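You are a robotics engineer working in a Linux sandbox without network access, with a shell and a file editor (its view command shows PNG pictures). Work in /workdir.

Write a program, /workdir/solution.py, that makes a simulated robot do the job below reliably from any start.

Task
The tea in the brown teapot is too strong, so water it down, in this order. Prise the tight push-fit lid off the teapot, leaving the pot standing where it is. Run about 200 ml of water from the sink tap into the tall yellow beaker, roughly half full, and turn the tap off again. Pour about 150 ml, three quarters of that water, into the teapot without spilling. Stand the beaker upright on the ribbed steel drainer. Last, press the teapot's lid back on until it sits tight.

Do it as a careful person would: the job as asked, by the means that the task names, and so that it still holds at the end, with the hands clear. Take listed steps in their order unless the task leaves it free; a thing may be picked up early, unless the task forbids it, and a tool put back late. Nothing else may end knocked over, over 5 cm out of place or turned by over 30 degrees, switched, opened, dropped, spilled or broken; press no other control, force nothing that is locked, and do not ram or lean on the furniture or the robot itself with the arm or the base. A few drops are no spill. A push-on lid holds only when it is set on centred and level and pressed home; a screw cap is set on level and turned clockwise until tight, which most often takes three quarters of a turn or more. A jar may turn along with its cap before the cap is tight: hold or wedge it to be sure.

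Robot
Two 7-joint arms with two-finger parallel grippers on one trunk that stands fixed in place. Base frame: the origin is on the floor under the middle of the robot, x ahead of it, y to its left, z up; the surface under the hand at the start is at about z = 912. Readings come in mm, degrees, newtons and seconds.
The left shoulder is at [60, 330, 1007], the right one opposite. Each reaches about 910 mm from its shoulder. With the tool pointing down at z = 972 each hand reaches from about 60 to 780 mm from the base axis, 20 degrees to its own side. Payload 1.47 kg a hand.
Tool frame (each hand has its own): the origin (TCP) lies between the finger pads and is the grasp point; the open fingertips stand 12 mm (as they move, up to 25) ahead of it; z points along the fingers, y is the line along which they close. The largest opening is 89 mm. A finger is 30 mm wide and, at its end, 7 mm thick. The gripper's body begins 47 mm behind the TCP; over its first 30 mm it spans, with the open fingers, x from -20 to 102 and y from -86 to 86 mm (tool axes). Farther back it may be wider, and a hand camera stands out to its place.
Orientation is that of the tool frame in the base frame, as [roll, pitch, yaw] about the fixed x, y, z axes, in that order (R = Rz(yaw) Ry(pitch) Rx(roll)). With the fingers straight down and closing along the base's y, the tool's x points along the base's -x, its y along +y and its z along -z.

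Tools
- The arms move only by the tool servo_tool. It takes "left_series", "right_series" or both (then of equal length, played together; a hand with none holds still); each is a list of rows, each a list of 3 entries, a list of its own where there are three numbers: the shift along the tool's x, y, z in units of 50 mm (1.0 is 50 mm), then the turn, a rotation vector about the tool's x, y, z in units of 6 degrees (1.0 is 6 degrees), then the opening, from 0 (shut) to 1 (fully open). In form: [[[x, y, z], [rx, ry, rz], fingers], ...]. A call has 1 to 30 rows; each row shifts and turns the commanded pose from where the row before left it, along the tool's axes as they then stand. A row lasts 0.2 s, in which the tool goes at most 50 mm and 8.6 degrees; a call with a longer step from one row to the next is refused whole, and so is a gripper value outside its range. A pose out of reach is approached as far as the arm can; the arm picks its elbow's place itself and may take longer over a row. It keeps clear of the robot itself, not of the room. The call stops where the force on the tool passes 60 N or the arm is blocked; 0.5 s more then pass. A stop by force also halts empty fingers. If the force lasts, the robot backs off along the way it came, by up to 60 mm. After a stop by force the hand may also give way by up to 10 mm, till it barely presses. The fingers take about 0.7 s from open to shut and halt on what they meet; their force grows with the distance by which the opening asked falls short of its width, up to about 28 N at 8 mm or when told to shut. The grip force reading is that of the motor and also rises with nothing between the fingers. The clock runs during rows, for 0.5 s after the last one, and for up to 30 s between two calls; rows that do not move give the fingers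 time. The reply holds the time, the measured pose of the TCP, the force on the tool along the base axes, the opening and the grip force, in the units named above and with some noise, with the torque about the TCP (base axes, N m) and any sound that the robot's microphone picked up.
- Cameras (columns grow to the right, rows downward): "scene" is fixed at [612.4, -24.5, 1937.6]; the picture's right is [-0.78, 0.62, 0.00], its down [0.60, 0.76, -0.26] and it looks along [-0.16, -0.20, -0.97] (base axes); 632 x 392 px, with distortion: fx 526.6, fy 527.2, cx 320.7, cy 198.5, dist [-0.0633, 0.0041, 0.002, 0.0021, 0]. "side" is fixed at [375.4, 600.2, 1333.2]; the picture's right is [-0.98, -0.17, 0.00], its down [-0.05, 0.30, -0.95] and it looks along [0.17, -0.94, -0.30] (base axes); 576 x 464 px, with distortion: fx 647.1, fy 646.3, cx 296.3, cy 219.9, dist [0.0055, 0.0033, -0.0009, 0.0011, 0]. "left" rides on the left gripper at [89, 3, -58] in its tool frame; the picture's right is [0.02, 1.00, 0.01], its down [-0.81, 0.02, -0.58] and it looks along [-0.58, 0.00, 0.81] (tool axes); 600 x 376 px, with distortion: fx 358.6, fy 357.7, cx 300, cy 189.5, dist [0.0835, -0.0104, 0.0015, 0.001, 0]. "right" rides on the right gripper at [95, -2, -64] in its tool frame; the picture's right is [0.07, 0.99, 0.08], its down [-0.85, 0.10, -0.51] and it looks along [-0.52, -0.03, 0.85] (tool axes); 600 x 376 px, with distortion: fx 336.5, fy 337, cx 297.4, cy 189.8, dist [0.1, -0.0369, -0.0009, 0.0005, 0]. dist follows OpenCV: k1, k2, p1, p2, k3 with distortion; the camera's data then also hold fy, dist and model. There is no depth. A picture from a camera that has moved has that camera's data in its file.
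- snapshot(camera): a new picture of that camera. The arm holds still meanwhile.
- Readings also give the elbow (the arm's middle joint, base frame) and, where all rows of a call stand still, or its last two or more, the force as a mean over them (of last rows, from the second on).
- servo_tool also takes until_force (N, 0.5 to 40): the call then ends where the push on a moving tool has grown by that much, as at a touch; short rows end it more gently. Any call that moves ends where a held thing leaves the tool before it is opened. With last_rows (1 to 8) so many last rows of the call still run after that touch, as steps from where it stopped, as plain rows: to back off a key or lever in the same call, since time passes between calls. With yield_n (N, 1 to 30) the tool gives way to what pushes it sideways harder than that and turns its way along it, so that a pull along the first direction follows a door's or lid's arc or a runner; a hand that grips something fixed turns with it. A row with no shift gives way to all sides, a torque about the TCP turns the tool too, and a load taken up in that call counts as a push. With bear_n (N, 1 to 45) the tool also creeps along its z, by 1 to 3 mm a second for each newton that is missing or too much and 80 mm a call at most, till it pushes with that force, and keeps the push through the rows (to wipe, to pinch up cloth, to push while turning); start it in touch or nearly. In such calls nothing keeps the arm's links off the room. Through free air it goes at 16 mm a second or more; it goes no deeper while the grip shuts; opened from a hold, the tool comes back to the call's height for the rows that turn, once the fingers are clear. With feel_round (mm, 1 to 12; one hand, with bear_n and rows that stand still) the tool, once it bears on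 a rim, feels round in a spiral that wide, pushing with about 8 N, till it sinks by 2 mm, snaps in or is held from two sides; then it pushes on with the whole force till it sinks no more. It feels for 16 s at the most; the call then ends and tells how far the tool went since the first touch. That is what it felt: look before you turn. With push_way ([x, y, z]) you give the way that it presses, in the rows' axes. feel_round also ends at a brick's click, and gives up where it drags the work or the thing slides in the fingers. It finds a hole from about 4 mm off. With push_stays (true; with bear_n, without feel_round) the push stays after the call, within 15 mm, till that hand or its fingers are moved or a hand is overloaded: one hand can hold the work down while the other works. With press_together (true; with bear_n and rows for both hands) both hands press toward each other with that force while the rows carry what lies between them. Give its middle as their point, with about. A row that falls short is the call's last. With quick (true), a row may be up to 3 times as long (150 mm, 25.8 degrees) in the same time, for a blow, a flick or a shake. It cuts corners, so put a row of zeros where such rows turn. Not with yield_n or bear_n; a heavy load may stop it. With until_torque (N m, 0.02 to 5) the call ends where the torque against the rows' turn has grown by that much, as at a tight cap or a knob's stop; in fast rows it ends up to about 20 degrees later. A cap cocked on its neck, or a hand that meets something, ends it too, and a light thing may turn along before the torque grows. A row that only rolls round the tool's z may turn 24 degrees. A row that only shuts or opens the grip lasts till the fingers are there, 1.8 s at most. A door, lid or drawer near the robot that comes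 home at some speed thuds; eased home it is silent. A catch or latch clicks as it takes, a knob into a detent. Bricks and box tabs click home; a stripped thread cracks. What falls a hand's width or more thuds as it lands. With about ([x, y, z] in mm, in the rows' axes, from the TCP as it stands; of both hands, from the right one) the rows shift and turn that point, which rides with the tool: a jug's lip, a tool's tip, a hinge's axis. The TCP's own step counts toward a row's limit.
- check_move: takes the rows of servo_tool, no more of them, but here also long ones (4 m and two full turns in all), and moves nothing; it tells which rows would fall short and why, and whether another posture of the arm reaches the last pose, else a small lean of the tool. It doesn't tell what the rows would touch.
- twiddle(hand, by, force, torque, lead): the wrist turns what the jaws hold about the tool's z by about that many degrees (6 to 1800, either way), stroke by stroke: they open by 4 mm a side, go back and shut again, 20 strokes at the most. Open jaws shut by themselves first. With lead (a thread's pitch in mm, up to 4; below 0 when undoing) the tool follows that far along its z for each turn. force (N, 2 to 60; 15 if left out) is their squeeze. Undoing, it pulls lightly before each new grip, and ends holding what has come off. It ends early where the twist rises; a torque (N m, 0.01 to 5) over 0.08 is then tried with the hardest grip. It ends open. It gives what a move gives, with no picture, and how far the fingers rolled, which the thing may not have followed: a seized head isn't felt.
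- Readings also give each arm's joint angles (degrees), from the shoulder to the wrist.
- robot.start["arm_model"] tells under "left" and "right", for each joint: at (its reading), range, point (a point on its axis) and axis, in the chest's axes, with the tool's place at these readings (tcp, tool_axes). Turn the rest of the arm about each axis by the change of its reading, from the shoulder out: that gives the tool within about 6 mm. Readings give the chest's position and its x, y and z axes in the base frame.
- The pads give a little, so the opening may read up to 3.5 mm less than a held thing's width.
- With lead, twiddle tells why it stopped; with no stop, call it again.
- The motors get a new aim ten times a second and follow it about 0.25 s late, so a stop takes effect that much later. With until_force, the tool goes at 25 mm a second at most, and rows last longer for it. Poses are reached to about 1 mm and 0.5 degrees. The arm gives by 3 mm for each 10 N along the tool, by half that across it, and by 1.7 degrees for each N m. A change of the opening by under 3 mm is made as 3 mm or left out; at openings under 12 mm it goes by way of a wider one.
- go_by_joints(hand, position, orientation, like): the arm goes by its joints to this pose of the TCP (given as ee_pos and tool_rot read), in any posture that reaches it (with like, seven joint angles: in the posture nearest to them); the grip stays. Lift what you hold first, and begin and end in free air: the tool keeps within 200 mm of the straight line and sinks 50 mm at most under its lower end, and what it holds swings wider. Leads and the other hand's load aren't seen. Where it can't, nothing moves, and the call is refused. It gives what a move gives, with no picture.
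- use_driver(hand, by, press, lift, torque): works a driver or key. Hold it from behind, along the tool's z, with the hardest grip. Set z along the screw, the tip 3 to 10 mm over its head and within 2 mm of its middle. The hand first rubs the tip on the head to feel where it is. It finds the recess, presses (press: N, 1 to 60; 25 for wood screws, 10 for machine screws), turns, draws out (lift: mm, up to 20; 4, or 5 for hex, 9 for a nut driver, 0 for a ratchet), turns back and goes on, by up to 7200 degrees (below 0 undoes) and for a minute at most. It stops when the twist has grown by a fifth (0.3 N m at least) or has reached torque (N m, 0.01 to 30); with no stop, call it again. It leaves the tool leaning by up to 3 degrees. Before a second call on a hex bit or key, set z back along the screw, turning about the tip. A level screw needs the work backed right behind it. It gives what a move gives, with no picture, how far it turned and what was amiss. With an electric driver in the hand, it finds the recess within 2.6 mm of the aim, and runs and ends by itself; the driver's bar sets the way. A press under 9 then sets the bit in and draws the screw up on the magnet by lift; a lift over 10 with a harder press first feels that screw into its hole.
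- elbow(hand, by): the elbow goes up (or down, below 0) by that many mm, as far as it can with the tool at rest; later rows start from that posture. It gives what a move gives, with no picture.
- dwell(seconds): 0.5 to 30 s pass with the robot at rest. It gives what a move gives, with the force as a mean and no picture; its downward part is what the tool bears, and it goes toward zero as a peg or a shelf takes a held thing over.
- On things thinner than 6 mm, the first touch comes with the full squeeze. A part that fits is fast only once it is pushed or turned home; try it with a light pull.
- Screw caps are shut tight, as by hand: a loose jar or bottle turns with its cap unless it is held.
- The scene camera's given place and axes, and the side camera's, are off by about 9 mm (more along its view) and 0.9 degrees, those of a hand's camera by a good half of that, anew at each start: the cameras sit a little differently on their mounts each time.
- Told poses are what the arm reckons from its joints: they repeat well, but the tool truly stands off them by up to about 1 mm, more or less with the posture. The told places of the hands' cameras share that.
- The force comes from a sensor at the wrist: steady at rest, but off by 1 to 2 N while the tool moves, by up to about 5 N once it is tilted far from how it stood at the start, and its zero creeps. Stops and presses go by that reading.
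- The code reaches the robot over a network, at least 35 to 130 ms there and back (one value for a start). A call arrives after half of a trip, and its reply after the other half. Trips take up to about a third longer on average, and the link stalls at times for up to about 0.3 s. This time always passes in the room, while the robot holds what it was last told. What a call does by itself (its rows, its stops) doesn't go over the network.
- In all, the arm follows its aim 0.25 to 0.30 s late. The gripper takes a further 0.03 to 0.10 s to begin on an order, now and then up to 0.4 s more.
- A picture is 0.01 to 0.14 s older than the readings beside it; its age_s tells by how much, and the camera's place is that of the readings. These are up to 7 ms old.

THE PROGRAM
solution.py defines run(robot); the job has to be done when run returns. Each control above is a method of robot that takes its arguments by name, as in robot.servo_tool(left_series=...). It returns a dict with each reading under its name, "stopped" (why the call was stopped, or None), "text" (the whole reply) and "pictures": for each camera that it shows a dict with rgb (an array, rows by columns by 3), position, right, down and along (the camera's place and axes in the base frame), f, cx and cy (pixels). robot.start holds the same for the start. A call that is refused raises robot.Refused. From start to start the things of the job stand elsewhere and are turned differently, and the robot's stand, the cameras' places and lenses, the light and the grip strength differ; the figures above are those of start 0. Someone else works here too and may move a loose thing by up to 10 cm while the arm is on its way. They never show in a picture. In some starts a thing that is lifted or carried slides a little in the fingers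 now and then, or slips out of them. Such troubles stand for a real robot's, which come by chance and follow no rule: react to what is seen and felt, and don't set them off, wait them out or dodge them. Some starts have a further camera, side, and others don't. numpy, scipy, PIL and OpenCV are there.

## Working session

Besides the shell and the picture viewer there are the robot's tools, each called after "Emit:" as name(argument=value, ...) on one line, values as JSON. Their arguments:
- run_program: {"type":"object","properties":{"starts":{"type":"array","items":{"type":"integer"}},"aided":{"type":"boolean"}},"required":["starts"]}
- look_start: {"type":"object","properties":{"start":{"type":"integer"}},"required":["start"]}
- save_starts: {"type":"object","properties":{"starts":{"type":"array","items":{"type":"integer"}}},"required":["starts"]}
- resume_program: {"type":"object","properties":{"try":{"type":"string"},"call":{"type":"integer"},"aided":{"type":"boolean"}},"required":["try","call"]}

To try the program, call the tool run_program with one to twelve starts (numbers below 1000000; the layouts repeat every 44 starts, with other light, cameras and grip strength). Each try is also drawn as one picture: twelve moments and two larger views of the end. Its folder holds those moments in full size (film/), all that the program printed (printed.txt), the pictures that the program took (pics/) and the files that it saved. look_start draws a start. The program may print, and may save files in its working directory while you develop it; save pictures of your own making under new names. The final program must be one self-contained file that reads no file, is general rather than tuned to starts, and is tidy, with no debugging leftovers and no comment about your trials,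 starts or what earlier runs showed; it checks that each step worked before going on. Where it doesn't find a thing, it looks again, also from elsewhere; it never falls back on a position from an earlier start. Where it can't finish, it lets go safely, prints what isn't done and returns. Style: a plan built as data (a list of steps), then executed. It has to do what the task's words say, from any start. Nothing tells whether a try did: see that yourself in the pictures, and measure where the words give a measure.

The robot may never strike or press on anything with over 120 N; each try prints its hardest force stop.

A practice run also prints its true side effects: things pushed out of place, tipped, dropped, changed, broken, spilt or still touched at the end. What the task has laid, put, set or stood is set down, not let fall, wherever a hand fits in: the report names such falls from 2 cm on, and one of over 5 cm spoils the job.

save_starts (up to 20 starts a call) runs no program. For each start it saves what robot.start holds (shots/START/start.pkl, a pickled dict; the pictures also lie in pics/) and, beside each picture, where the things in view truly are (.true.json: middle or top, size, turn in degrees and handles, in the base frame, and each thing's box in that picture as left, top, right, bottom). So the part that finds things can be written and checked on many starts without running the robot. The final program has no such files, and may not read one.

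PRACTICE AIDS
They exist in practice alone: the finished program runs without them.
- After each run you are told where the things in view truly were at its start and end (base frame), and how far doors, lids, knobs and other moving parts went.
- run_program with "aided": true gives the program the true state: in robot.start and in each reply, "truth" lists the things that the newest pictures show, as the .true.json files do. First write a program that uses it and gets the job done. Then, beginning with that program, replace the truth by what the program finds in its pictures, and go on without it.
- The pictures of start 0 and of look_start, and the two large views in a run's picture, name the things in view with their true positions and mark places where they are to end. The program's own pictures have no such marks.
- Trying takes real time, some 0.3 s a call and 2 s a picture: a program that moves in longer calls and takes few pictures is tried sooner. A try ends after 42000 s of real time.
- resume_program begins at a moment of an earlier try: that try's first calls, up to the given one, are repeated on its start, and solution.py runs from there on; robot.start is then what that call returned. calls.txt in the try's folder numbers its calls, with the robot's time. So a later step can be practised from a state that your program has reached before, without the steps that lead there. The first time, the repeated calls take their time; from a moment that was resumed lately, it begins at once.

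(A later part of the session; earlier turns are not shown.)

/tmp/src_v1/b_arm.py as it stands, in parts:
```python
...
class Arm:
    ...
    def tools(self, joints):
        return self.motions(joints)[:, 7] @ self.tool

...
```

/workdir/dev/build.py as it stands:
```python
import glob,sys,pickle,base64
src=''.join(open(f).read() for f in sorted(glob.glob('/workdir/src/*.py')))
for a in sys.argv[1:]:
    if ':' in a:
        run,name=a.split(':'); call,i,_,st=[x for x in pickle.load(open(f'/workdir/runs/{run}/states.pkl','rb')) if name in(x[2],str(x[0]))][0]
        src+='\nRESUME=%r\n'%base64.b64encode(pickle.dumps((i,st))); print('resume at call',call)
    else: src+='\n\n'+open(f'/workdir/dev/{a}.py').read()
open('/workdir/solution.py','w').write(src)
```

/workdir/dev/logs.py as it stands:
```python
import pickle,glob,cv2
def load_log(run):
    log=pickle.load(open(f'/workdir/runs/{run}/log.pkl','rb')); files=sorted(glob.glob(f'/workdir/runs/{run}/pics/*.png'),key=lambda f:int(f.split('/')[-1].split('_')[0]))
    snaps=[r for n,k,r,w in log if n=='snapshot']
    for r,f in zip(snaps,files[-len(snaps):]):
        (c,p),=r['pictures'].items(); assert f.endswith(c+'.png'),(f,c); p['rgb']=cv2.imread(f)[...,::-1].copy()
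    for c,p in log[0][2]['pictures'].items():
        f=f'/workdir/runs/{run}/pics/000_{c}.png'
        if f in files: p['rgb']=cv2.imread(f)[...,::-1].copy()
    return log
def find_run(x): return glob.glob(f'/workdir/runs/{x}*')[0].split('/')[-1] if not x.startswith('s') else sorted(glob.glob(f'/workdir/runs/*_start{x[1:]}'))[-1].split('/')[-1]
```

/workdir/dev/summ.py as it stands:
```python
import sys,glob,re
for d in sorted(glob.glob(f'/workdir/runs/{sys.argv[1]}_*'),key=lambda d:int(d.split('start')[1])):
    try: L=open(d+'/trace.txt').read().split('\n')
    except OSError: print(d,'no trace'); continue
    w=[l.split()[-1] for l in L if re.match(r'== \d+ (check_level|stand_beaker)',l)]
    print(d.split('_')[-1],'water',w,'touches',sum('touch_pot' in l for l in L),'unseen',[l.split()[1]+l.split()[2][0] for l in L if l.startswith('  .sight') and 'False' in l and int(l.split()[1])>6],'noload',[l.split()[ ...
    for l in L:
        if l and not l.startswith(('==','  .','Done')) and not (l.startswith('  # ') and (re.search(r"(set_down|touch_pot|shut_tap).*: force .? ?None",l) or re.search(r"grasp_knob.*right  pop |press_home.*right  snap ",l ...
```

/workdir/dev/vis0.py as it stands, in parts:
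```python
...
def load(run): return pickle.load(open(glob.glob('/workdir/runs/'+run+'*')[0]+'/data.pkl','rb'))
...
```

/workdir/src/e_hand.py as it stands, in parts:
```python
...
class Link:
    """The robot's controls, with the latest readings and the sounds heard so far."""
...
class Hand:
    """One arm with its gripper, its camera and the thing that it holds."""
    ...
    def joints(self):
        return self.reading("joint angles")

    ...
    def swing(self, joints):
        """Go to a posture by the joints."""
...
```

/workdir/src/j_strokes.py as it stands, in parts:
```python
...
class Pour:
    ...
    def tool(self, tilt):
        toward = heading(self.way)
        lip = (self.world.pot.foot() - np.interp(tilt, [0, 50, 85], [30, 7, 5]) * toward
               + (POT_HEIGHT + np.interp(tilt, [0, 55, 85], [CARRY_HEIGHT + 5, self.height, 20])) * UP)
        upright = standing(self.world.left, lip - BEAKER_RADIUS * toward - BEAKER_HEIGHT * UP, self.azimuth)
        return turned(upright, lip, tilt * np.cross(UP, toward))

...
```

Emit:
run_program(starts=[8,9,11,36,14,15,16,18,19,20,21,22], aided=true)

```text
start 8: the program ran to its end; ended at 233 s after 137 calls; force stops 0; side effects: none; picture: runs/030_start8/film.png
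truly, at the start (base frame, mm): teapot middle [598.0, -81.0, 960.0], turned -95.0 degrees; yellow beaker middle [392.0, -8.0, 961.0], turned 42.0 degrees; sink drainer top [583.0, -151.0, 899.0], turned -85.0 degrees; teapot lid middle [597.0, -83.0, 1035.0], turned -95.0 degrees; sink tap spout middle [718.0, 107.0, 1152.0], turned to -52.0 degrees (shut 0.0, open 60.0); dinner plate middle [605.0, -341.0, 1040.0], turned -85.0 degrees; dinner plate middle [608.0, -381.0, 1030.0], turned -85.0 degrees; steel side plate middle [612.0, -420.0, 1019.0], turned -85.0 degrees; washing up liquid bottle cap middle [770.0, 290.0, 1142.0], turned -45.0 degrees
truly, at the end (base frame, mm): teapot middle [599.0, -82.0, 960.0], turned -95.0 degrees; yellow beaker middle [428.0, -26.0, 961.0], turned 51.0 degrees; sink drainer top [583.0, -151.0, 899.0], turned -85.0 degrees; dinner plate middle [605.0, -341.0, 1040.0], turned -85.0 degrees; dinner plate middle [608.0, -381.0, 1030.0], turned -85.0 degrees; steel side plate middle [612.0, -420.0, 1019.0], turned -85.0 degrees; dinner plate middle [616.0, -466.0, 1039.0], turned -85.0 degrees; steel side plate middle [619.0, -500.0, 1003.0], turned -85.0 degrees; washing up liquid bottle cap middle [770.0, 290.0, 1142.0], turned -45.0 degrees; hand wash bottle cap middle [771.0, 410.0, 1147.0], turned -85.0 degrees; teapot lid middle [598.0, -84.0, 1035.0], turned -66.0 degrees; sink tap spout middle [718.0, 107.0, 1152.0], turned to -52.0 degrees (shut 0.0, open 60.0)
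truly, parts that move: sink tap spout turns from 0 (shut) to 60 (open) degrees: -52 at the start, -52 to -52 on the way, -52 at the end; sink tap lever turns from 0 (shut) to 40 (open) degrees: 0 at the start, 0 to 5.8 on the way, 0 at the end

start 9: the program ran to its end; ended at 237 s after 139 calls; force stops 0; side effects: none; picture: runs/030_start9/film.png
truly, at the start (base frame, mm): teapot middle [689.0, -138.0, 964.0], turned 7.0 degrees; yellow beaker middle [471.0, -55.0, 965.0], turned -120.0 degrees; sink drainer top [648.0, -160.0, 902.0], turned -91.0 degrees; sink tap spout middle [810.0, 83.0, 1156.0], turned to -52.0 degrees (shut 0.0, open 60.0); teapot lid middle [691.0, -138.0, 1039.0], turned 7.0 degrees
truly, at the end (base frame, mm): teapot middle [688.0, -138.0, 964.0], turned 7.0 degrees; yellow beaker middle [507.0, -67.0, 965.0], turned -66.0 degrees; sink drainer top [648.0, -160.0, 902.0], turned -91.0 degrees; dinner plate middle [650.0, -351.0, 1044.0], turned -91.0 degrees; dinner plate middle [649.0, -391.0, 1033.0], turned -91.0 degrees; dinner plate middle [648.0, -477.0, 1043.0], turned -91.0 degrees; steel side plate middle [649.0, -430.0, 1023.0], turned -91.0 degrees
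truly, parts that move: sink tap spout turns from 0 (shut) to 60 (open) degrees: -52 at the start, -52 to -52 on the way, -52 at the end; sink tap lever turns from 0 (shut) to 40 (open) degrees: 0 at the start, 0 to 5.5 on the way, 0 at the end

start 11: the program ran to its end; ended at 255 s after 154 calls; force stops 0; side effects: none; picture: runs/030_start11/film.png
truly, at the start (base frame, mm): teapot middle [572.0, -236.0, 975.0], turned -168.0 degrees; yellow beaker middle [580.0, -54.0, 977.0], turned 33.0 degrees; sink drainer top [588.0, -214.0, 914.0], turned -89.0 degrees; sink tap spout middle [741.0, 34.0, 1168.0], turned to -52.0 degrees (shut 0.0, open 60.0); teapot lid middle [570.0, -236.0, 1050.0], turned -168.0 degrees
truly, at the end (base frame, mm): teapot middle [573.0, -236.0, 975.0], turned -168.0 degrees; yellow beaker middle [638.0, -74.0, 977.0], turned 30.0 degrees; sink drainer top [588.0, -214.0, 914.0], turned -89.0 degrees; dinner plate middle [597.0, -405.0, 1056.0], turned -89.0 degrees; teapot lid middle [571.0, -236.0, 1050.0], turned -139.0 degrees; dinner plate middle [598.0, -445.0, 1045.0], turned -89.0 degrees; steel side plate middle [598.0, -485.0, 1035.0], turned -89.0 degrees; dinner plate middle [599.0, -531.0, 1055.0], turned -89.0 degrees; red dish cloth middle [593.0, 596.0, 1025.0], its own corners [[505.0, 673.0, 1030.0], [534.0, 505.0, 1016.0], [665.0, 516.0, 1008.0], [638.0, 697.0, 1014.0]], 100% lying open
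truly, parts that move: sink tap spout turns from 0 (shut) to 60 (open) degrees: -52 at the start, -52 to -52 on the way, -52 at the end; sink tap lever turns from 0 (shut) to 40 (open) degrees: 0 at the start, 0 to 5.7 on the way, 0 at the end

start 36: the program ran to its end; ended at 438 s after 266 calls; force stops 0; side effects: none; picture: runs/030_start36/film.png
truly, at the start (base frame, mm): teapot middle [510.0, -299.0, 976.0], turned 174.0 degrees; yellow beaker middle [720.0, -270.0, 978.0], turned 170.0 degrees; sink drainer top [581.0, -266.0, 915.0], turned -96.0 degrees; teapot lid middle [507.0, -299.0, 1051.0], turned 174.0 degrees; dinner plate middle [567.0, -456.0, 1056.0], turned -96.0 degrees; dinner plate middle [563.0, -496.0, 1046.0], turned -96.0 degrees; steel side plate middle [559.0, -535.0, 1035.0], turned -96.0 degrees
truly, at the end (base frame, mm): teapot middle [511.0, -302.0, 976.0], turned 174.0 degrees; yellow beaker middle [646.0, -132.0, 978.0], turned -156.0 degrees; sink drainer top [581.0, -266.0, 915.0], turned -96.0 degrees; teapot lid middle [509.0, -302.0, 1051.0], turned 172.0 degrees; dinner plate middle [567.0, -456.0, 1056.0], turned -96.0 degrees; dinner plate middle [563.0, -496.0, 1046.0], turned -96.0 degrees; steel side plate middle [559.0, -535.0, 1035.0], turned -96.0 degrees; dinner plate middle [554.0, -582.0, 1055.0], turned -96.0 degrees
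truly, parts that move: sink tap spout turns from 0 (shut) to 60 (open) degrees: -52 at the start, -52 to -52 on the way, -52 at the end; sink tap lever turns from 0 (shut) to 40 (open) degrees: 0 at the start, 0 to 5.8 on the way, 0 at the end

start 14: the program ran to its end; ended at 243 s after 136 calls; force stops 0; side effects: none; picture: runs/030_start14/film.png
truly, at the start (base frame, mm): teapot middle [616.0, -237.0, 966.0], turned -6.0 degrees; yellow beaker middle [470.0, -53.0, 968.0], turned 159.0 degrees; sink drainer top [583.0, -241.0, 905.0], turned -96.0 degrees
truly, at the end (base frame, mm): teapot middle [615.0, -236.0, 966.0], turned -6.0 degrees; yellow beaker middle [455.0, -84.0, 968.0], turned -157.0 degrees; sink drainer top [583.0, -241.0, 905.0], turned -96.0 degrees; dinner plate middle [568.0, -432.0, 1046.0], turned -96.0 degrees; dinner plate middle [564.0, -471.0, 1036.0], turned -96.0 degrees; teapot lid middle [618.0, -236.0, 1041.0], turned -6.0 degrees; steel side plate middle [560.0, -511.0, 1025.0], turned -96.0 degrees; dinner plate middle [555.0, -557.0, 1045.0], turned -96.0 degrees; steel side plate middle [552.0, -590.0, 1009.0], turned -96.0 degrees
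truly, parts that move: sink tap spout turns from 0 (shut) to 60 (open) degrees: -52 at the start, -52 to -52 on the way, -52 at the end; sink tap lever turns from 0 (shut) to 40 (open) degrees: 0 at the start, 0 to 6.4 on the way, 0.1 at the end

start 15: the program ran to its end; ended at 250 s after 144 calls; force stops 0; side effects: none; picture: runs/030_start15/film.png
truly, at the start (base frame, mm): teapot middle [678.0, -269.0, 973.0], turned -179.0 degrees; yellow beaker middle [523.0, -59.0, 974.0], turned -69.0 degrees; teapot lid middle [676.0, -269.0, 1048.0], turned -179.0 degrees
truly, at the end (base frame, mm): teapot middle [679.0, -269.0, 973.0], turned -179.0 degrees; yellow beaker middle [546.0, -96.0, 974.0], turned -85.0 degrees; dinner plate middle [664.0, -444.0, 1053.0], turned -96.0 degrees; teapot lid middle [676.0, -269.0, 1048.0], turned -179.0 degrees; dinner plate middle [660.0, -484.0, 1042.0], turned -95.0 degrees; steel side plate middle [657.0, -524.0, 1032.0], turned -95.0 degrees; dinner plate middle [652.0, -570.0, 1052.0], turned -95.0 degrees
truly, parts that move: sink tap spout turns from 0 (shut) to 60 (open) degrees: -52 at the start, -52 to -52 on the way, -52 at the end; sink tap lever turns from 0 (shut) to 40 (open) degrees: 0 at the start, 0 to 5.4 on the way, 0 at the end

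start 16: the program ran to its end; ended at 107 s after 79 calls; force stops 0; side effects: none; picture: runs/030_start16/film.png
truly, at the start (base frame, mm): teapot middle [558.0, -240.0, 966.0], turned -6.0 degrees; yellow beaker middle [725.0, -96.0, 968.0], turned 87.0 degrees; teapot lid middle [560.0, -240.0, 1041.0], turned -6.0 degrees; dinner plate middle [601.0, -455.0, 1046.0], turned -96.0 degrees; dinner plate middle [597.0, -495.0, 1036.0], turned -96.0 degrees
truly, at the end (base frame, mm): teapot middle [558.0, -241.0, 966.0], turned -6.0 degrees; yellow beaker middle [707.0, -131.0, 968.0], turned 86.0 degrees; dinner plate middle [601.0, -455.0, 1046.0], turned -96.0 degrees; dinner plate middle [597.0, -495.0, 1036.0], turned -96.0 degrees; steel side plate middle [593.0, -534.0, 1025.0], turned -96.0 degrees; dinner plate middle [588.0, -580.0, 1045.0], turned -96.0 degrees
truly, parts that move: sink tap spout turns from 0 (shut) to 60 (open) degrees: -52 at the start, -52 to -52 on the way, -52 at the end; sink tap lever turns from 0 (shut) to 40 (open) degrees: 0 at the start, 0 to 0 on the way, 0 at the end

start 18: the program ran to its end; ended at 242 s after 139 calls; force stops 0; side effects: none; picture: runs/030_start18/film.png
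truly, at the start (base frame, mm): teapot middle [620.0, -116.0, 961.0], turned 5.0 degrees; yellow beaker middle [409.0, -68.0, 962.0], turned -165.0 degrees; sink drainer top [576.0, -142.0, 900.0], turned -91.0 degrees; dinner plate middle [577.0, -334.0, 1041.0], turned -91.0 degrees; teapot lid middle [623.0, -116.0, 1036.0], turned 5.0 degrees; dinner plate middle [576.0, -373.0, 1031.0], turned -91.0 degrees; steel side plate middle [575.0, -413.0, 1020.0], turned -91.0 degrees; dinner plate middle [574.0, -459.0, 1040.0], turned -91.0 degrees; sink tap spout middle [738.0, 100.0, 1153.0], turned to -52.0 degrees (shut 0.0, open 60.0)
truly, at the end (base frame, mm): teapot middle [621.0, -117.0, 961.0], turned 5.0 degrees; yellow beaker middle [433.0, -71.0, 962.0], turned -141.0 degrees; sink drainer top [576.0, -142.0, 900.0], turned -91.0 degrees; dinner plate middle [577.0, -334.0, 1041.0], turned -91.0 degrees; dinner plate middle [576.0, -373.0, 1031.0], turned -91.0 degrees; dinner plate middle [574.0, -459.0, 1040.0], turned -91.0 degrees; steel side plate middle [575.0, -413.0, 1020.0], turned -91.0 degrees; steel side plate middle [574.0, -493.0, 1004.0], turned -91.0 degrees; teapot lid middle [623.0, -116.0, 1036.0], turned 5.0 degrees
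truly, parts that move: sink tap spout turns from 0 (shut) to 60 (open) degrees: -52 at the start, -52 to -52 on the way, -52 at the end; sink tap lever turns from 0 (shut) to 40 (open) degrees: 0 at the start, 0 to 5.2 on the way, 0 at the end

start 19: the program ran to its end; ended at 100 s after 79 calls; force stops 0; side effects: none; picture: runs/030_start19/film.png
truly, at the start (base frame, mm): teapot middle [568.0, -136.0, 969.0], turned -79.0 degrees; yellow beaker middle [406.0, -132.0, 970.0], turned -73.0 degrees; teapot lid middle [569.0, -138.0, 1044.0], turned -79.0 degrees; sink tap spout middle [728.0, 92.0, 1161.0], turned to -52.0 degrees (shut 0.0, open 60.0)
truly, at the end (base frame, mm): teapot middle [568.0, -136.0, 969.0], turned -79.0 degrees; yellow beaker middle [440.0, -239.0, 970.0], turned -89.0 degrees; dinner plate middle [593.0, -350.0, 1049.0], turned -88.0 degrees; dinner plate middle [594.0, -390.0, 1039.0], turned -88.0 degrees; steel side plate middle [596.0, -429.0, 1028.0], turned -88.0 degrees; dinner plate middle [597.0, -476.0, 1048.0], turned -88.0 degrees
truly, parts that move: sink tap spout turns from 0 (shut) to 60 (open) degrees: -52 at the start, -52 to -52 on the way, -52 at the end; sink tap lever turns from 0 (shut) to 40 (open) degrees: 0 at the start, 0 to 0 on the way, 0 at the end

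start 20: the program ran to its end; ended at 220 s after 139 calls; force stops 0; side effects: yellow cup is still touched; picture: runs/030_start20/film.png
truly, at the start (base frame, mm): teapot middle [735.0, -213.0, 974.0], turned 172.0 degrees; yellow beaker middle [466.0, -81.0, 974.0], turned 146.0 degrees; sink drainer top [584.0, -252.0, 912.0], turned -96.0 degrees; dinner plate middle [569.0, -442.0, 1053.0], turned -96.0 degrees; dinner plate middle [564.0, -482.0, 1043.0], turned -96.0 degrees
truly, at the end (base frame, mm): teapot middle [735.0, -213.0, 974.0], turned 172.0 degrees; yellow beaker middle [459.0, -94.0, 1128.0], turned -155.0 degrees; sink drainer top [584.0, -252.0, 912.0], turned -96.0 degrees; teapot lid middle [522.0, -268.0, 929.0], turned 139.0 degrees; sink tap spout middle [766.0, -24.0, 1165.0], turned to -52.0 degrees (shut 0.0, open 60.0); dinner plate middle [569.0, -442.0, 1053.0], turned -96.0 degrees; dinner plate middle [564.0, -482.0, 1043.0], turned -96.0 degrees; sink tap lever middle [799.0, -146.0, 986.0], turned to 0.0 degrees (shut 0.0, open 40.0); steel side plate middle [560.0, -521.0, 1032.0], turned -96.0 degrees; dinner plate middle [555.0, -567.0, 1052.0], turned -96.0 degrees; steel side plate middle [552.0, -600.0, 1016.0], turned -96.0 degrees; washing up liquid bottle cap middle [841.0, 108.0, 1155.0], turned -137.0 degrees
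truly, parts that move: sink tap spout turns from 0 (shut) to 60 (open) degrees: -52 at the start, -52 to -52 on the way, -52 at the end; sink tap lever turns from 0 (shut) to 40 (open) degrees: 0 at the start, 0 to 4.7 on the way, 0 at the end

start 21: the program ran to its end; ended at 198 s after 103 calls; force stops 0; side effects: yellow cup is still touched; picture: runs/030_start21/film.png
truly, at the start (base frame, mm): teapot middle [658.0, -169.0, 965.0], turned 11.0 degrees; yellow beaker middle [449.0, -162.0, 966.0], turned -128.0 degrees; sink drainer top [626.0, -174.0, 904.0], turned -93.0 degrees; dinner plate middle [622.0, -365.0, 1045.0], turned -93.0 degrees; teapot lid middle [660.0, -168.0, 1040.0], turned 11.0 degrees; dinner plate middle [620.0, -405.0, 1034.0], turned -93.0 degrees; sink tap spout middle [794.0, 64.0, 1157.0], turned to -52.0 degrees (shut 0.0, open 60.0); steel side plate middle [618.0, -444.0, 1024.0], turned -93.0 degrees; dinner plate middle [616.0, -491.0, 1044.0], turned -93.0 degrees
truly, at the end (base frame, mm): teapot middle [658.0, -169.0, 965.0], turned 11.0 degrees; yellow beaker middle [733.0, 155.0, 946.0], turned -74.0 degrees; sink drainer top [626.0, -174.0, 904.0], turned -93.0 degrees; washing up liquid bottle middle [895.0, 231.0, 1030.0], turned -100.0 degrees; sink tap spout middle [794.0, 64.0, 1157.0], turned to -52.0 degrees (shut 0.0, open 60.0); sink tap lever middle [834.0, -56.0, 978.0], turned to 0.0 degrees (shut 0.0, open 40.0); teapot lid middle [558.0, -25.0, 921.0], turned 28.0 degrees; hand wash bottle middle [883.0, 354.0, 1033.0], turned -100.0 degrees; washing up liquid bottle cap middle [895.0, 231.0, 1147.0], turned -100.0 degrees; orange hand soap bottle middle [1016.0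, 122.0, 1082.0], turned -102.0 degrees; hand wash bottle cap middle [881.0, 355.0, 1152.0], turned -100.0 degrees; plug middle [868.0, 481.0, 922.0], turned -87.0 degrees; dinner plate middle [622.0, -365.0, 1045.0], turned -93.0 degrees; dinner plate middle [620.0, -405.0, 1034.0], turned -93.0 degrees; honey jar middle [992.0, -97.0, 1064.0], turned -113.0 degrees; steel side plate middle [618.0, -444.0, 1024.0], turned -93.0 degrees
truly, parts that move: sink tap spout turns from 0 (shut) to 60 (open) degrees: -52 at the start, -52 to -52 on the way, -52 at the end; sink tap lever turns from 0 (shut) to 40 (open) degrees: 0 at the start, 0 to 4.4 on the way, 0 at the end

start 22: the program ran to its end; ended at 230 s after 139 calls; force stops 0; side effects: none; picture: runs/030_start22/film.png
truly, at the start (base frame, mm): teapot middle [596.0, -147.0, 977.0], turned -1.0 degrees; yellow beaker middle [513.0, 7.0, 978.0], turned 175.0 degrees; teapot lid middle [598.0, -147.0, 1052.0], turned -1.0 degrees; dinner plate middle [596.0, -345.0, 1057.0], turned -92.0 degrees; dinner plate middle [595.0, -385.0, 1046.0], turned -91.0 degrees; sink tap spout middle [758.0, 87.0, 1169.0], turned to -52.0 degrees (shut 0.0, open 60.0); steel side plate middle [594.0, -425.0, 1036.0], turned -91.0 degrees; dinner plate middle [592.0, -471.0, 1056.0], turned -91.0 degrees
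truly, at the end (base frame, mm): teapot middle [596.0, -147.0, 977.0], turned -1.0 degrees; yellow beaker middle [455.0, -13.0, 978.0], turned 169.0 degrees; dinner plate middle [596.0, -345.0, 1057.0], turned -92.0 degrees; dinner plate middle [595.0, -385.0, 1046.0], turned -91.0 degrees; dinner plate middle [592.0, -471.0, 1056.0], turned -91.0 degrees; steel side plate middle [594.0, -425.0, 1036.0], turned -91.0 degrees; teapot lid middle [599.0, -147.0, 1052.0], turned -1.0 degrees
truly, parts that move: sink tap spout turns from 0 (shut) to 60 (open) degrees: -52 at the start, -52 to -52 on the way, -52 at the end; sink tap lever turns from 0 (shut) to 40 (open) degrees: 0 at the start, 0 to 5.8 on the way, 0 at the end
```

```bash
cd /workdir; python dev/summ.py 030 | cut -c1-200; python dev/events.py 030 | cut -c1-250
```

```text
start8 water ['199', '55'] touches 1 unseen [] noload [] nogauge 0
start9 water ['202', '61'] touches 1 unseen [] noload [] nogauge 0
        #posture 16 [ 42.4   5.3 -27.7  93.3   3.9  49.5  -2.7] [35.0, 5.0, -19.8, 93.3, 2.6, 49.6, -1.9]
        #drift 111 left [  94.1  -14.9  -48.6  118.9  150.1    3.7 -162.4] [  83.7  -13.1  -38.4  120.3  142.4    5.2 -152. ]
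start11 water ['208', '63'] touches 1 unseen [] noload [] nogauge 0
        #posture 18 [ 53.1  26.9 -68.9  59.6  26.4 108.1 -15.1] [51.4, 24.5, -63.5, 60.2, 22.7, 106.8, -13.3]
        #posture 38 [-67.3 -14.6  81.4 132.1 -51.7 -44.3  49.8] [-73.0, -24.5, 82.1, 130.2, -53.7, -51.5, 59.4]
start14 water ['202', '55'] touches 1 unseen [] noload [] nogauge 0
start15 water ['199', '51'] touches 1 unseen [] noload [] nogauge 0
        #posture 19 [ 90.8   0.4 -80.4  52.4  80.9  12.7 -82.4] [96.2, -0.1, -84.8, 52.6, 80.0, 12.0, -82.4]
        #drift 38 right [ 67.1 -41.6 -27.8  89.4 -30.2 107.7  18.1] [ 125.7   34.7 -158.9   90.5   26.9  105.3  -34.3]
        #drift 89 left [-97.7 -62.7 116.2  59.   43.5   9.4  10.3] [-99.9 -58.6 122.8  60.3  28.9   7.3  18.7]
        #posture 90 [ 108.9   56.1 -107.7   61.9   54.2   77.7  -37.9] [108.2, 30.8, -69.1, 64.4, 7.9, 65.0, -19.8]
        #drift 103 left [-125.3  -49.2  163.3   53.8   65.9   28.8   21.9] [-119.2  -51.4  149.1   52.7   77.5   34.    20.6]
start16 water [] touches 0 unseen [] noload [] nogauge 0
      run 200 ml of water into the beaker and turn the tap off: the beaker is not where it was
        #REFUSED 53 go_by_joints it found no way there; nothing moved [ 50.  10. -61. 107. -82. -72.  59.]
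        #REFUSED 54 go_by_joints it found no way there; nothing moved [ 50.  10. -61. 107. -82. -72.  59.]
        #REFUSED 55 go_by_joints it found no way there; nothing moved [ 50.  10. -61. 107. -82. -72.  59.]
        #REFUSED 56 go_by_joints it found no way there; nothing moved [ 50.  10. -61. 107. -82. -72.  59.]
      run 200 ml of water into the beaker and turn the tap off: the left hand has no free way
        #REFUSED 58 go_by_joints it found no way there; nothing moved [ 50.   8. -60. 108. -84. -73.  58.]
        #REFUSED 59 go_by_joints it found no way there; nothing moved [ 50.   8. -60. 108. -84. -73.  58.]
        #REFUSED 60 go_by_joints it found no way there; nothing moved [ 50.   8. -60. 108. -84. -73.  58.]
        #REFUSED 61 go_by_joints it found no way there; nothing moved [ 50.   8. -60. 108. -84. -73.  58.]
      run 200 ml of water into the beaker and turn the tap off: the left hand has no free way
        #REFUSED 63 go_by_joints it found no way there; nothing moved [ 50.   8. -60. 108. -84. -73.  58.]
        #REFUSED 64 go_by_joints it found no way there; nothing moved [ 50.   8. -60. 108. -84. -73.  58.]
        #REFUSED 65 go_by_joints it found no way there; nothing moved [ 50.   8. -60. 108. -84. -73.  58.]
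        #REFUSED 66 go_by_joints it found no way there; nothing moved [ 50.   8. -60. 108. -84. -73.  58.]
      run 200 ml of water into the beaker and turn the tap off: the left hand has no free way
        #REFUSED 68 go_by_joints it found no way there; nothing moved [ 50.   8. -60. 108. -84. -73.  59.]
        #REFUSED 69 go_by_joints it found no way there; nothing moved [ 50.   8. -60. 108. -84. -73.  59.]
        #REFUSED 70 go_by_joints it found no way there; nothing moved [ 50.   8. -60. 108. -84. -73.  59.]
        #REFUSED 71 go_by_joints it found no way there; nothing moved [ 50.   8. -60. 108. -84. -73.  59.]
      run 200 ml of water into the beaker and turn the tap off: the left hand has no free way
      Not done: run 200 ml of water into the beaker and turn the tap off; pour three quarters of the water into the teapot; stand the beaker on the drainer; press the lid back 
start18 water ['201', '59'] touches 1 unseen [] noload [] nogauge 0
start19 water [] touches 0 unseen [] noload [] nogauge 0
        #posture 19 [ 52.2  30.9 -59.5  50.5  28.1 110.1 -13.5] [50.4, 28.6, -53.5, 51.5, 24.3, 108.7, -11.7]
        #REFUSED 48 go_by_joints it found no way there; nothing moved [ -12.  -19.   18.  133.  109.   30. -113.]
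        #REFUSED 49 go_by_joints it found no way there; nothing moved [ -12.  -19.   18.  133.  109.   30. -113.]
        #REFUSED 50 go_by_joints it found no way there; nothing moved [ -12.  -19.   18.  133.  109.   30. -113.]
        #REFUSED 51 go_by_joints it found no way there; nothing moved [ -12.  -19.   18.  133.  109.   30. -113.]
      run 200 ml of water into the beaker and turn the tap off: the left hand has no free way
        #REFUSED 53 go_by_joints it found no way there; nothing moved [ -12.  -19.   18.  133.  109.   30. -113.]
        #REFUSED 54 go_by_joints it found no way there; nothing moved [ -12.  -19.   18.  133.  109.   30. -113.]
        #REFUSED 55 go_by_joints it found no way there; nothing moved [ -12.  -19.   18.  133.  109.   30. -113.]
        #REFUSED 56 go_by_joints it found no way there; nothing moved [ -12.  -19.   18.  133.  109.   30. -113.]
      run 200 ml of water into the beaker and turn the tap off: the left hand has no free way
        #REFUSED 58 go_by_joints it found no way there; nothing moved [ -12.  -19.   18.  133.  109.   30. -113.]
        #REFUSED 59 go_by_joints it found no way there; nothing moved [ -12.  -19.   18.  133.  109.   30. -113.]
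        #REFUSED 60 go_by_joints it found no way there; nothing moved [ -12.  -19.   18.  133.  109.   30. -113.]
        #REFUSED 61 go_by_joints it found no way there; nothing moved [ -12.  -19.   18.  133.  109.   30. -113.]
      run 200 ml of water into the beaker and turn the tap off: the left hand has no free way
        #REFUSED 63 go_by_joints it found no way there; nothing moved [ -12.  -19.   18.  133.  109.   30. -113.]
        #REFUSED 64 go_by_joints it found no way there; nothing moved [ -12.  -19.   18.  133.  109.   30. -113.]
        #REFUSED 65 go_by_joints it found no way there; nothing moved [ -12.  -19.   18.  133.  109.   30. -113.]
        #REFUSED 66 go_by_joints it found no way there; nothing moved [ -12.  -19.   18.  133.  109.   30. -113.]
      run 200 ml of water into the beaker and turn the tap off: the left hand has no free way
        #REFUSED 68 go_by_joints it found no way there; nothing moved [ -12.  -19.   18.  133.  109.   30. -113.]
        #REFUSED 69 go_by_joints it found no way there; nothing moved [ -12.  -19.   18.  133.  109.   30. -113.]
        #REFUSED 70 go_by_joints it found no way there; nothing moved [ -12.  -19.   18.  133.  109.   30. -113.]
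        #REFUSED 71 go_by_joints it found no way there; nothing moved [ -12.  -19.   18.  133.  109.   30. -113.]
      run 200 ml of water into the beaker and turn the tap off: the left hand has no free way
      Not done: run 200 ml of water into the beaker and turn the tap off; pour three quarters of the water into the teapot; stand the beaker on the drainer; press the lid back 
start20 water ['201', '60', '60', '60', '60', '60'] touches 0 unseen [] noload [] nogauge 0
      run 200 ml of water into the beaker and turn the tap off: the beaker is not where it was
      run 200 ml of water into the beaker and turn the tap off: the teapot is not where it was
      run 200 ml of water into the beaker and turn the tap off: the teapot is not where it was
      stand the beaker on the drainer: the teapot is not where it was
      stand the beaker on the drainer: the teapot is not where it was
      stand the beaker on the drainer: the teapot is not where it was
      stand the beaker on the drainer: the teapot is not where it was
      stand the beaker on the drainer: the teapot is not where it was
      set the beaker down: the teapot is not where it was
      set the beaker down: the teapot is not where it was
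      take the hands clear: the left hand has no free way
      take the hands clear: the left hand has no free way
      Not done: stand the beaker on the drainer; press the lid back on; set the beaker down; take the hands clear
start21 water ['197'] touches 0 unseen [] noload [] nogauge 0
      pour three quarters of the water into the teapot: the right hand did not get there: it fell short
      pour three quarters of the water into the teapot: the right hand did not get there: it fell short
      pour three quarters of the water into the teapot: the right hand did not get there: it fell short
      pour three quarters of the water into the teapot: the right hand did not get there: it fell short
      pour three quarters of the water into the teapot: the right hand did not get there: it fell short
      set the beaker down: the right hand did not get there: it fell short
      set the beaker down: the right hand did not get there: it fell short
      take the hands clear: the right hand did not get there: it fell short
      take the hands clear: the right hand did not get there: it fell short
      Not done: pour three quarters of the water into the teapot; stand the beaker on the drainer; press the lid back on; set the beaker down; take the hands clear
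start22 water ['204', '56'] touches 1 unseen [] noload [] nogauge 0
        #drift 28 right [  0.2  44.   48.   65.6 -34.4  73.3  15.7] [  6.1  40.   35.9  66.5 -24.8  70.2  11.5]
start36 water ['198', '43'] touches 40 unseen [] noload [] nogauge 0
        #posture 18 [ 65.3  -1.8 -60.1  81.8  -1.6  99.1   1.3] [59.9, -1.9, -54.7, 82.1, -1.6, 98.9, 1.2]
      press the lid back on: the lid does not sit tight
      press the lid back on: the lid slid in the fingers
start8
start9
start11
start14
start15
start16 39:pick_beaker_up:beaker moved[20, -50, 0]
start18 127:reach:lid slid[-2, 0, 1]t2w24
start19
start20 39:pick_beaker_up:beaker moved[-9, -58, 1]
start21 46:reach:beaker slid[9, 0, -2]t3w66
start22
start36 23:grasp_knob:teapot moved[0, -3, 0] 107:reach:beaker slid[3, 0, 2]t2w66 117:pour:beaker slid[2, 2, 1]t76w66
```

```bash
cd /workdir && cat dev/calls.py; grep -n "" runs/030_start21/trace.txt | sed -n '/run_water/,$p' | cut -c1-150 | tail -32 | head -14; python - <<'EOF'
import pickle,numpy as np
np.set_printoptions(precision=1,suppress=True,linewidth=250)
log=pickle.load(open('/workdir/runs/030_start21/log.pkl','rb'))
for i,(n,k,r,w) in enumerate(log):
    if i>78 and n=='servo_tool':
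        s=np.array([x[0]+x[1] for x in k['right_series']]).sum(0)*[50,50,50,6,6,6]
        print(i,w[-1],len(k['right_series']),s,np.array(r['right_ee_pos']),np.array(r['right_tool_rot']),np.array(r['right_contact_force']),np.array(r['right_joint angles']).round(),[l[:200] for l in r['text'].split('\n') if 'reach' in l])
EOF
```

```text
import sys,pickle;sys.path.insert(0,'/workdir/dev')
from logs import find_run
import numpy as np
np.set_printoptions(precision=1,suppress=True,linewidth=200)
log=pickle.load(open(f'/workdir/runs/{find_run(sys.argv[1])}/log.pkl','rb'))
for i in eval(sys.argv[2]):
    if i>=len(log): break
    n,k,r,w=log[i]
    if isinstance(r,str): print(i,n,r); continue
    h=k.get('hand') or ('left' if 'left_series' in k else 'right'); T={t['name']:t for t in r.get('truth') or []}
    print(i,n[:5],h[0],r.get('t'),r.get(h+'_ee_pos'),r.get(h+'_contact_force'),r.get(h+'_grip_width'),r.get('heard') or '',(r.get('stopped') or '')[11:int(sys.argv[4]) if len(sys.argv)>4 else 17],*[(x,np.array(T[x]['centre']).astype(int).tolist(),T[x].get('tilt')) for x in sys.argv[3].split(',') if x in T])
46:  .load 72 beaker 1 True [-65.5  -0.3  21.9] 108.4 lean 3.4 (array([-0.4,  0.2, -1.3]), 3)
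47:  .gauge 72 138.6 exp 183 181.3 [ 0.1  2.3 -0.6]
48:  .load 79 beaker 1 True [-65.5  -0.3  21.9] 108.4 lean 3.4 (array([-0.3,  0.2, -1.3]), 3)
49:  .gauge 79 147.3 exp 203 196.9 [-1.3 -0.2 -0.8]
50:  .load 82 beaker 1 True [-65.5  -0.3  21.9] 108.4 lean 3.4 (array([-0.4,  0.2, -1.3]), 3)
51:  .gauge 82 159.7 exp 203 196.9 [-1.5 -0.1 -0.8]
52:== 83 check_level 161.9 water 197
53:== 83 pick_beaker_up 161.9 water 197
54:== 83 pour 161.9 water 197
55:  .sight 86 teapot right True [ 660.3 -169.4  903.5] stand 2 (array([-0. , -0.8, -0.5]), 0)
56:pour three quarters of the water into the teapot: the right hand did not get there: it fell short
57:== 87 pick_beaker_up 169.0 water 197
58:== 87 pour 169.0 water 197
59:  .sight 89 teapot right True [ 660.6 -169.2  903.6] stand 2 (array([ 0.4, -0.6, -0.4]), 0)
83 shut_tap 6 [  30.5    0.  -114.8   -0.    -0.     0. ] [ 757.3  -68.  1142.4] [177.3 -51.5   9.5] [-1.5 -0.3 -0.7] [ 39.  23. -21.  84. -13.  26.  24.] []
84 look_at 3 [0. 0. 0. 0. 0. 0.] [ 756.6  -68.7 1142.3] [176.5 -51.5  10.1] [-1.6 -0.3 -0.5] [ 40.  23. -21.  84. -14.  26.  25.] []
85 reach 5 [-105.    97.1 -110.4    5.2  -16.3   -5.6] [ 624.5 -190.6 1150.4] [177.9 -34.8  16.2] [-1.   0.1 -0.5] [ 34.  -5. -19. 107.  -4.  44.   1.] []
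87 reach 9 [-162.5   87.8 -267.3   -2.3  -15.3    4.4] [ 378.3 -331.1 1313.3] [178.1 -19.8  10.7] [-1.1 -0.3 -0.4] [ 29. -32. -15.  91. -11. 100.   1.] []
88 reach 9 [170.8 -90.4 262.    2.3  15.3  -4.4] [ 625.4 -190.8 1150.4] [177.6 -34.8  16.3] [-0.8  0.2 -0.4] [ 32.  -5. -17. 106.  -4.  44.   1.] []
90 reach 9 [-163.6   87.8 -267.5   -2.3  -15.3    4.4] [ 378.4 -330.9 1311.6] [178.1 -20.   10.7] [-0.4 -0.1 -0.8] [ 30. -32. -15.  92. -12. 100.   2.] []
91 reach 9 [171.1 -90.5 262.1   2.3  15.3  -4.4] [ 624.8 -191.  1151.3] [177.4 -34.7  16.4] [-0.8  0.1  0.2] [ 33.  -5. -18. 106.  -5.  44.   1.] []
93 reach 9 [-164.    87.9 -267.6   -2.3  -15.3    4.4] [ 379.7 -330.6 1312.9] [177.8 -19.7  10.6] [-0.9 -0.1 -0.3] [ 29. -32. -14.  91. -12. 100.   1.] []
94 reach 9 [171.2 -90.5 262.2   2.3  15.3  -4.4] [ 625.9 -191.2 1152.4] [177.5 -34.7  16.2] [-1.   0.1 -0.6] [ 34.  -5. -19. 106.  -5.  44.   2.] []
96 reach 9 [-164.1   87.9 -267.6   -2.3  -15.3    4.4] [ 377.4 -331.2 1314. ] [177.9 -19.9  10.8] [-1.1  0.2 -0.3] [ 30. -32. -15.  91. -12. 100.   1.] []
97 reach 9 [171.3 -90.6 262.2   2.3  15.3  -4.4] [ 625.  -190.9 1153.3] [177.3 -34.6  16.5] [-1.1  0.3 -0.1] [ 35.  -5. -20. 106.  -5.  44.   2.] []
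99 reach 9 [-164.2   87.9 -267.6   -2.3  -15.3    4.4] [ 379.3 -329.9 1311.4] [178.  -19.6  10.7] [-0.6  0.1 -0.5] [ 30. -32. -15.  91. -12. 100.   1.] []
100 reach 1 [ 0.  0.  0. -0. -0.  0.] [ 379.3 -331.2 1313.1] [178.  -19.7  10.7] [-0.7  0.3 -0.4] [ 30. -32. -15.  91. -12. 100.   1.] []
101 reach 1 [ 0.  0.  0. -0. -0.  0.] [ 378.6 -331.  1312.7] [178.  -19.7  10.7] [-0.9  0.4 -0.5] [ 30. -32. -15.  91. -12. 100.   1.] []
102 reach 1 [ 0.  0.  0. -0. -0.  0.] [ 378.5 -331.  1312.8] [178.  -19.7  10.7] [-0.7  0.4 -0.2] [ 30. -32. -15.  91. -12. 100.   1.] []
103 reach 1 [ 0.  0.  0. -0. -0.  0.] [ 378.5 -331.  1312.8] [178.  -19.7  10.7] [-0.8  0.4 -0.5] [ 30. -32. -15.  91. -12. 100.   1.] []
```

```bash
cd /workdir && cut -c1-170 runs/030_start20/trace.txt | grep -v gauge | sed -n '12,62p'
```

```text
  .sight 13 beaker right True [464.5 -80.3 917. ] stand 0 (array([-1.5,  0.7,  5.5]), 0)
== 13 prise_lid_off 26.8 water 0
  .sight 15 teapot right True [ 735.6 -211.6  916. ] stand 1 (array([2.9, 1.1, 3. ]), 2)
  .reach 17 right [10. 36.]
  .sight 18 teapot right True [ 735.3 -211.   915.8] stand 1 (array([2.6, 1.7, 2.8]), 2)
  .sight 20 teapot right True [ 735.1 -210.9  915.6] stand 1 (array([2.4, 1.7, 2.6]), 2)
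  # 23 ['grasp_knob'] servo_tool right  pop [-0.3, 0.1, -0.7]
  .sight 25 teapot right True [ 733.2 -211.6  915.6] stand 2 (array([0.5, 1.1, 2.6]), 2)
== 25 lay_lid_down 43.2 water 0
  .reach 26 right [ 525. -270.  916.  -23.]
  .load 27 lid 1 True [-28.5   0.2  39.2] 143.4 lean 0.6 (array([ 2.6, -1.1, -4. ]), 3)
  .load 29 lid 1 True [-29.    0.2  39.3] 143.1 lean 0.6 (array([ 3.4, -1. , -4.5]), 4)
  # 30 ['set_down'] servo_tool right stopped in row 15 (right hand): force  None [-0.5, 0.2, -0.4]
  .sight 33 lid right True [ 524.4 -266.7  915.6] stand 3 (array([2.4, 1.3, 3.6]), 0)
== 33 pick_beaker_up 55.2 water 0
  .sight 36 beaker left True [465.2 -80.2 915.8] stand 0 (array([-0.8,  0.8,  4.3]), 0)
  .reach 37 left [-90.  15.]
  .sight 38 beaker left True [465.7 -80.2 915.2] stand 0 (array([-0.3,  0.8,  3.7]), 0)
  .sight 40 beaker left True [ 457.3 -136.6  915.1] stand 4 (array([1.3, 0.4, 2.6]), 1)
run 200 ml of water into the beaker and turn the tap off: the beaker is not where it was
== 40 pick_beaker_up 64.6 water 0
  .sight 43 beaker left True [ 456.9 -137.3  914.9] stand 4 (array([-0.1,  0.7,  3.4]), 0)
  .reach 44 left [-75.  15.]
  .sight 45 beaker left True [ 456.7 -137.2  914.7] stand 4 (array([-0.3,  0.8,  3.2]), 0)
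  .sight 45 teapot left True [ 731.3 -210.8  914.3] stand 5 (array([-1.4,  1.8,  1.3]), 2)
run 200 ml of water into the beaker and turn the tap off: the teapot is not where it was
== 45 pick_beaker_up 70.4 water 0
  .sight 47 beaker left True [ 456.5 -138.   914.1] stand 4 (array([-0.5, -0. ,  2.6]), 0)
  .reach 48 left [-75.  15.]
  .sight 49 beaker left True [ 456.7 -137.8  914.1] stand 4 (array([-0.3,  0.2,  2.6]), 0)
  .sight 49 teapot left True [ 732.8 -211.7  913.7] stand 6 (array([0.1, 1. , 0.7]), 2)
run 200 ml of water into the beaker and turn the tap off: the teapot is not where it was
== 49 pick_beaker_up 73.7 water 0
  .sight 51 beaker left True [ 456.5 -138.1  913.7] stand 4 (array([-0.5, -0.1,  2.2]), 0)
  .reach 52 left [-75.  15.]
  .sight 53 beaker left True [ 456.7 -138.   913.6] stand 4 (array([-0.3, -0. ,  2.1]), 0)
  .sight 55 beaker left True [ 456.7 -138.   913.6] stand 4 (array([-0.3, -0. ,  2.1]), 0)
  .sight 57 beaker left True [ 456.7 -138.   913.6] stand 4 (array([-0.3, -0. ,  2.1]), 0)
== 59 hold_under_tap 83.8 water 0
  .load 60 beaker 1 True [-74.8  -0.6  20.1] 104.8 lean 0.4 (array([0.7, 0.1, 1.5]), 1)
== 62 run_water 90.1 water 0
  .reach 64 right [10. 38.]
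  .load 76 beaker 1 True [-74.4  -0.5  20.8] 105.2 lean 0.2 (array([-0.1, -0. ,  2.3]), 1)
  .load 78 beaker 1 True [-74.3  -0.5  20.9] 105.2 lean 0.3 (array([-0.1, -0.1,  2.3]), 1)
  .load 80 beaker 1 True [-74.3  -0.5  20.9] 105.2 lean 0.3 (array([-0.1, -0.1,  2.2]), 1)
  .load 82 beaker 1 True [-74.4  -0.6  20.8] 105.2 lean 0.2 (array([-0.1, -0.1,  2.2]), 1)
  .load 84 beaker 1 True [-74.4  -0.5  21. ] 105.2 lean 0.3 (array([-0.1, -0.1,  2.1]), 1)
  .load 86 beaker 1 True [-74.3  -0.5  21. ] 105.3 lean 0.3 (array([-0.1, -0.1,  2.1]), 1)
  .load 88 beaker 1 True [-74.4  -0.5  20.9] 105.2 lean 0.3 (array([-0.1, -0.1,  2.1]), 1)
  .load 99 beaker 1 True [-74.3  -0.4  20.9] 105.3 lean 0.3 (array([-0.3,  0. ,  2.2]), 1)
  .load 102 beaker 1 True [-74.3  -0.4  20.9] 105.3 lean 0.3 (array([-0.3,  0. ,  2.2]), 1)
```

```bash
cd /workdir && python - <<'EOF'
import pickle,numpy as np
np.set_printoptions(precision=0,suppress=True,linewidth=250)
for s,a,b in((16,34,58),(19,33,53)):
  log=pickle.load(open(f'/workdir/runs/030_start{s}/log.pkl','rb'))
  for i,(n,k,r,w) in enumerate(log):
    if a<=i<b and n!='snapshot':
        h=k.get('hand') or ('left' if 'left_series' in k else 'right')
        if isinstance(r,str): print(i,w[-2:],h,'REF',np.array(k['position']),np.array(k['orientation']),np.array(k['like'])); break
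        print(i,w[-2:],n[:5],h,np.array(r[h+'_ee_pos']),np.array(r[h+'_tool_rot']),np.array(r[h+'_joint angles']))
EOF
grep -h REFUSED runs/*/trace.txt | cut -c1-110 | awk '{$2=""; print}' | sort | uniq -c | sort -rn | head
```

```text
34 ['reach', 'reach'] servo right [ 380. -340. 1306.] [180. -20.  10.] [ 30. -33. -17.  92. -11.  99.   0.]
35 ['look_at', 'reach'] servo left [ 620.  -35. 1106.] [179. -64. -32.] [ 40.   8. -11. 118. -23. -10.  23.]
37 ['reach', 'reach'] servo left [ 666.  -61. 1111.] [-180.  -75.  -30.] [ 60.  24. -36. 109. -14. -26.  25.]
39 ['pick_beaker_up'] servo left [ 666.  -62. 1003.] [-180.  -75.  -30.] [ 60.  37. -34. 112.  -7. -39.  24.]
41 ['find', 'look_at'] servo left [ 666.  -63. 1153.] [180. -75. -30.] [ 58.  19. -31. 106. -14. -19.  22.]
42 ['look_at', 'reach'] servo left [ 646.  -84. 1108.] [-180.  -64.  -35.] [ 33.  17.  -2. 106. -25.  -7.  24.]
44 ['reach', 'reach'] servo left [ 695. -100. 1113.] [179. -75. -44.] [  5.  34.  29.  93. -36. -17.  16.]
46 ['pick_beaker_up'] servo left [ 695. -100. 1002.] [179. -75. -44.] [ 16.  42.  14.  96. -29. -32.  11.]
48 ['pick_beaker_up'] servo left [ 743. -147.  985.] [-179.  -75.  -46.] [ 18.  56.  18.  74. -31. -23.   9.]
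50 ['pick_beaker_up'] servo left [ 744. -146.  984.] [-179.  -75.  -46.] [ 18.  56.  18.  74. -31. -23.   9.]
51 ['pick_beaker_up'] servo left [ 744. -146. 1133.] [-179.  -75.  -46.] [  9.  48.  36.  70. -35.  -4.   8.]
53 ['reach', 'reach'] left REF [ 545.  119. 1229.] [-127.  -77. -114.] [ 50.  10. -61. 107. -82. -72.  59.]
33 ['lay_lid_down', 'set_down'] servo right [451. -22. 950.] [179.  -4.  38.] [ 91.   5. -53. 118.   4.  55.  -3.]
34 ['lay_lid_down'] servo right [ 450.  -23. 1082.] [179.  -5.  39.] [ 89.  -1. -50. 100.  -1.  76.   1.]
36 ['reach', 'reach'] servo right [ 380. -340. 1309.] [-180.  -20.   10.] [ 69. -43. -28.  90. -32. 108.  20.]
37 ['look_at', 'reach'] servo left [ 355.  -63. 1140.] [-180.  -52.  -53.] [  5. -39.  41. 137.  58.  30. -42.]
39 ['reach', 'reach'] servo left [ 347.  -98. 1115.] [180. -75. -30.] [-10. -41.  80. 138.  77. -16. -27.]
41 ['pick_beaker_up'] servo left [ 348.  -98. 1004.] [180. -75. -30.] [-34. -30. 110. 148.  53. -40.   2.]
43 ['pick_beaker_up'] servo left [ 407. -132.  986.] [180. -75. -30.] [-54. -37. 118. 139.  39. -39.  13.]
45 ['pick_beaker_up'] servo left [ 407. -132.  986.] [-179.  -75.  -31.] [-54. -37. 118. 139.  39. -39.  13.]
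46 ['pick_beaker_up'] servo left [ 406. -131. 1137.] [-179.  -75.  -31.] [-26. -37.  84. 132.  52. -15.  -8.]
48 ['reach', 'reach'] left REF [ 592.  216. 1136.] [179. -75. -31.] [ -12.  -19.   18.  133.  109.   30. -113.]
     20 #REFUSED  go_by_joints it found no way there; nothing moved [ -12. -19. 18. 133. 109. 30. -113.]
      8 #REFUSED  go_by_joints it found no way there; nothing moved [ 50. 8. -60. 108. -84. -73. 58.]
      4 #REFUSED  go_by_joints it found no way there; nothing moved [ 50. 8. -60. 108. -84. -73. 59.]
      4 #REFUSED  go_by_joints it found no way there; nothing moved [ 50. 10. -61. 107. -82. -72. 59.]
```

```bash
cd /workdir && python - <<'EOF'
import pickle,glob,numpy as np
np.set_printoptions(precision=0,suppress=True,linewidth=250)
for f in sorted(glob.glob('/workdir/runs/0[23]*/log.pkl')):
  log=pickle.load(open(f,'rb')); prev=None
  for i,(n,k,r,w) in enumerate(log):
    if n=='go_by_joints' and not isinstance(r,str):
        h=k['hand']
        if r[h+'_grasp_force']>5: print(f.split('/')[3],i,h,r[h+'_grip_width'],np.array(prev[h+'_joint angles']),np.array(k['like']))
    if not isinstance(r,str) and n!='snapshot': prev=r
EOF
cat > dev/x1.py <<'EOF'
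def run(robot):
    np.set_printoptions(precision=0,suppress=True,linewidth=250)
    robot.start.setdefault('pictures',{})
    link=Link(robot); hand=Hand('left',link); hand.asked=0.
    q0=hand.joints(); q1=np.array([-12.,-19,18,133,109,30,-113])
    for part in (1,.5,.25,.1,.25,.5,.75,1):
        try:
            hand.swing(q0+part*(q1-q0)); print(part,'ok',hand.joints(),hand.tool()[:3,3])
        except Refused as e: print(part,e,hand.arm.tools((q0+part*(q1-q0))[None])[0][:3,3])
EOF
python dev/build.py x1
```

```text
028_start12 46 left 68.5 [-145.  -28.  163.   91.  -40.  -18.   44.] [-103.  -32.  127.  106.   -7.   -5.    4.]
028_start12 47 left 68.5 [-103.  -32.  127.  106.   -6.   -4.    3.] [-61. -36.  91. 121.  25.   9. -36.]
028_start12 48 left 68.5 [-61. -36.  91. 122.  26.   8. -36.] [  23.  -44.   18.  152.   91.   36. -115.]
028_start12 49 left 68.5 [  23.  -44.   18.  152.   91.   35. -115.] [ -12.  -10.   21.  124.  107.   28. -112.]
028_start6 47 left 69.6 [ -3.  19.  27. 108. -13. -19.   2.] [-24.   2.  23. 122. -76. -72.  65.]
028_start6 48 left 69.6 [-22.   2.  22. 122. -77. -72.  66.] [-22.  13.   4. 107. -90. -56.  64.]
030_start19 72 left 68.8 [-26. -37.  84. 132.  52. -15.  -8.] [-61. -28. 103. 115. -26. -21.  51.]
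```

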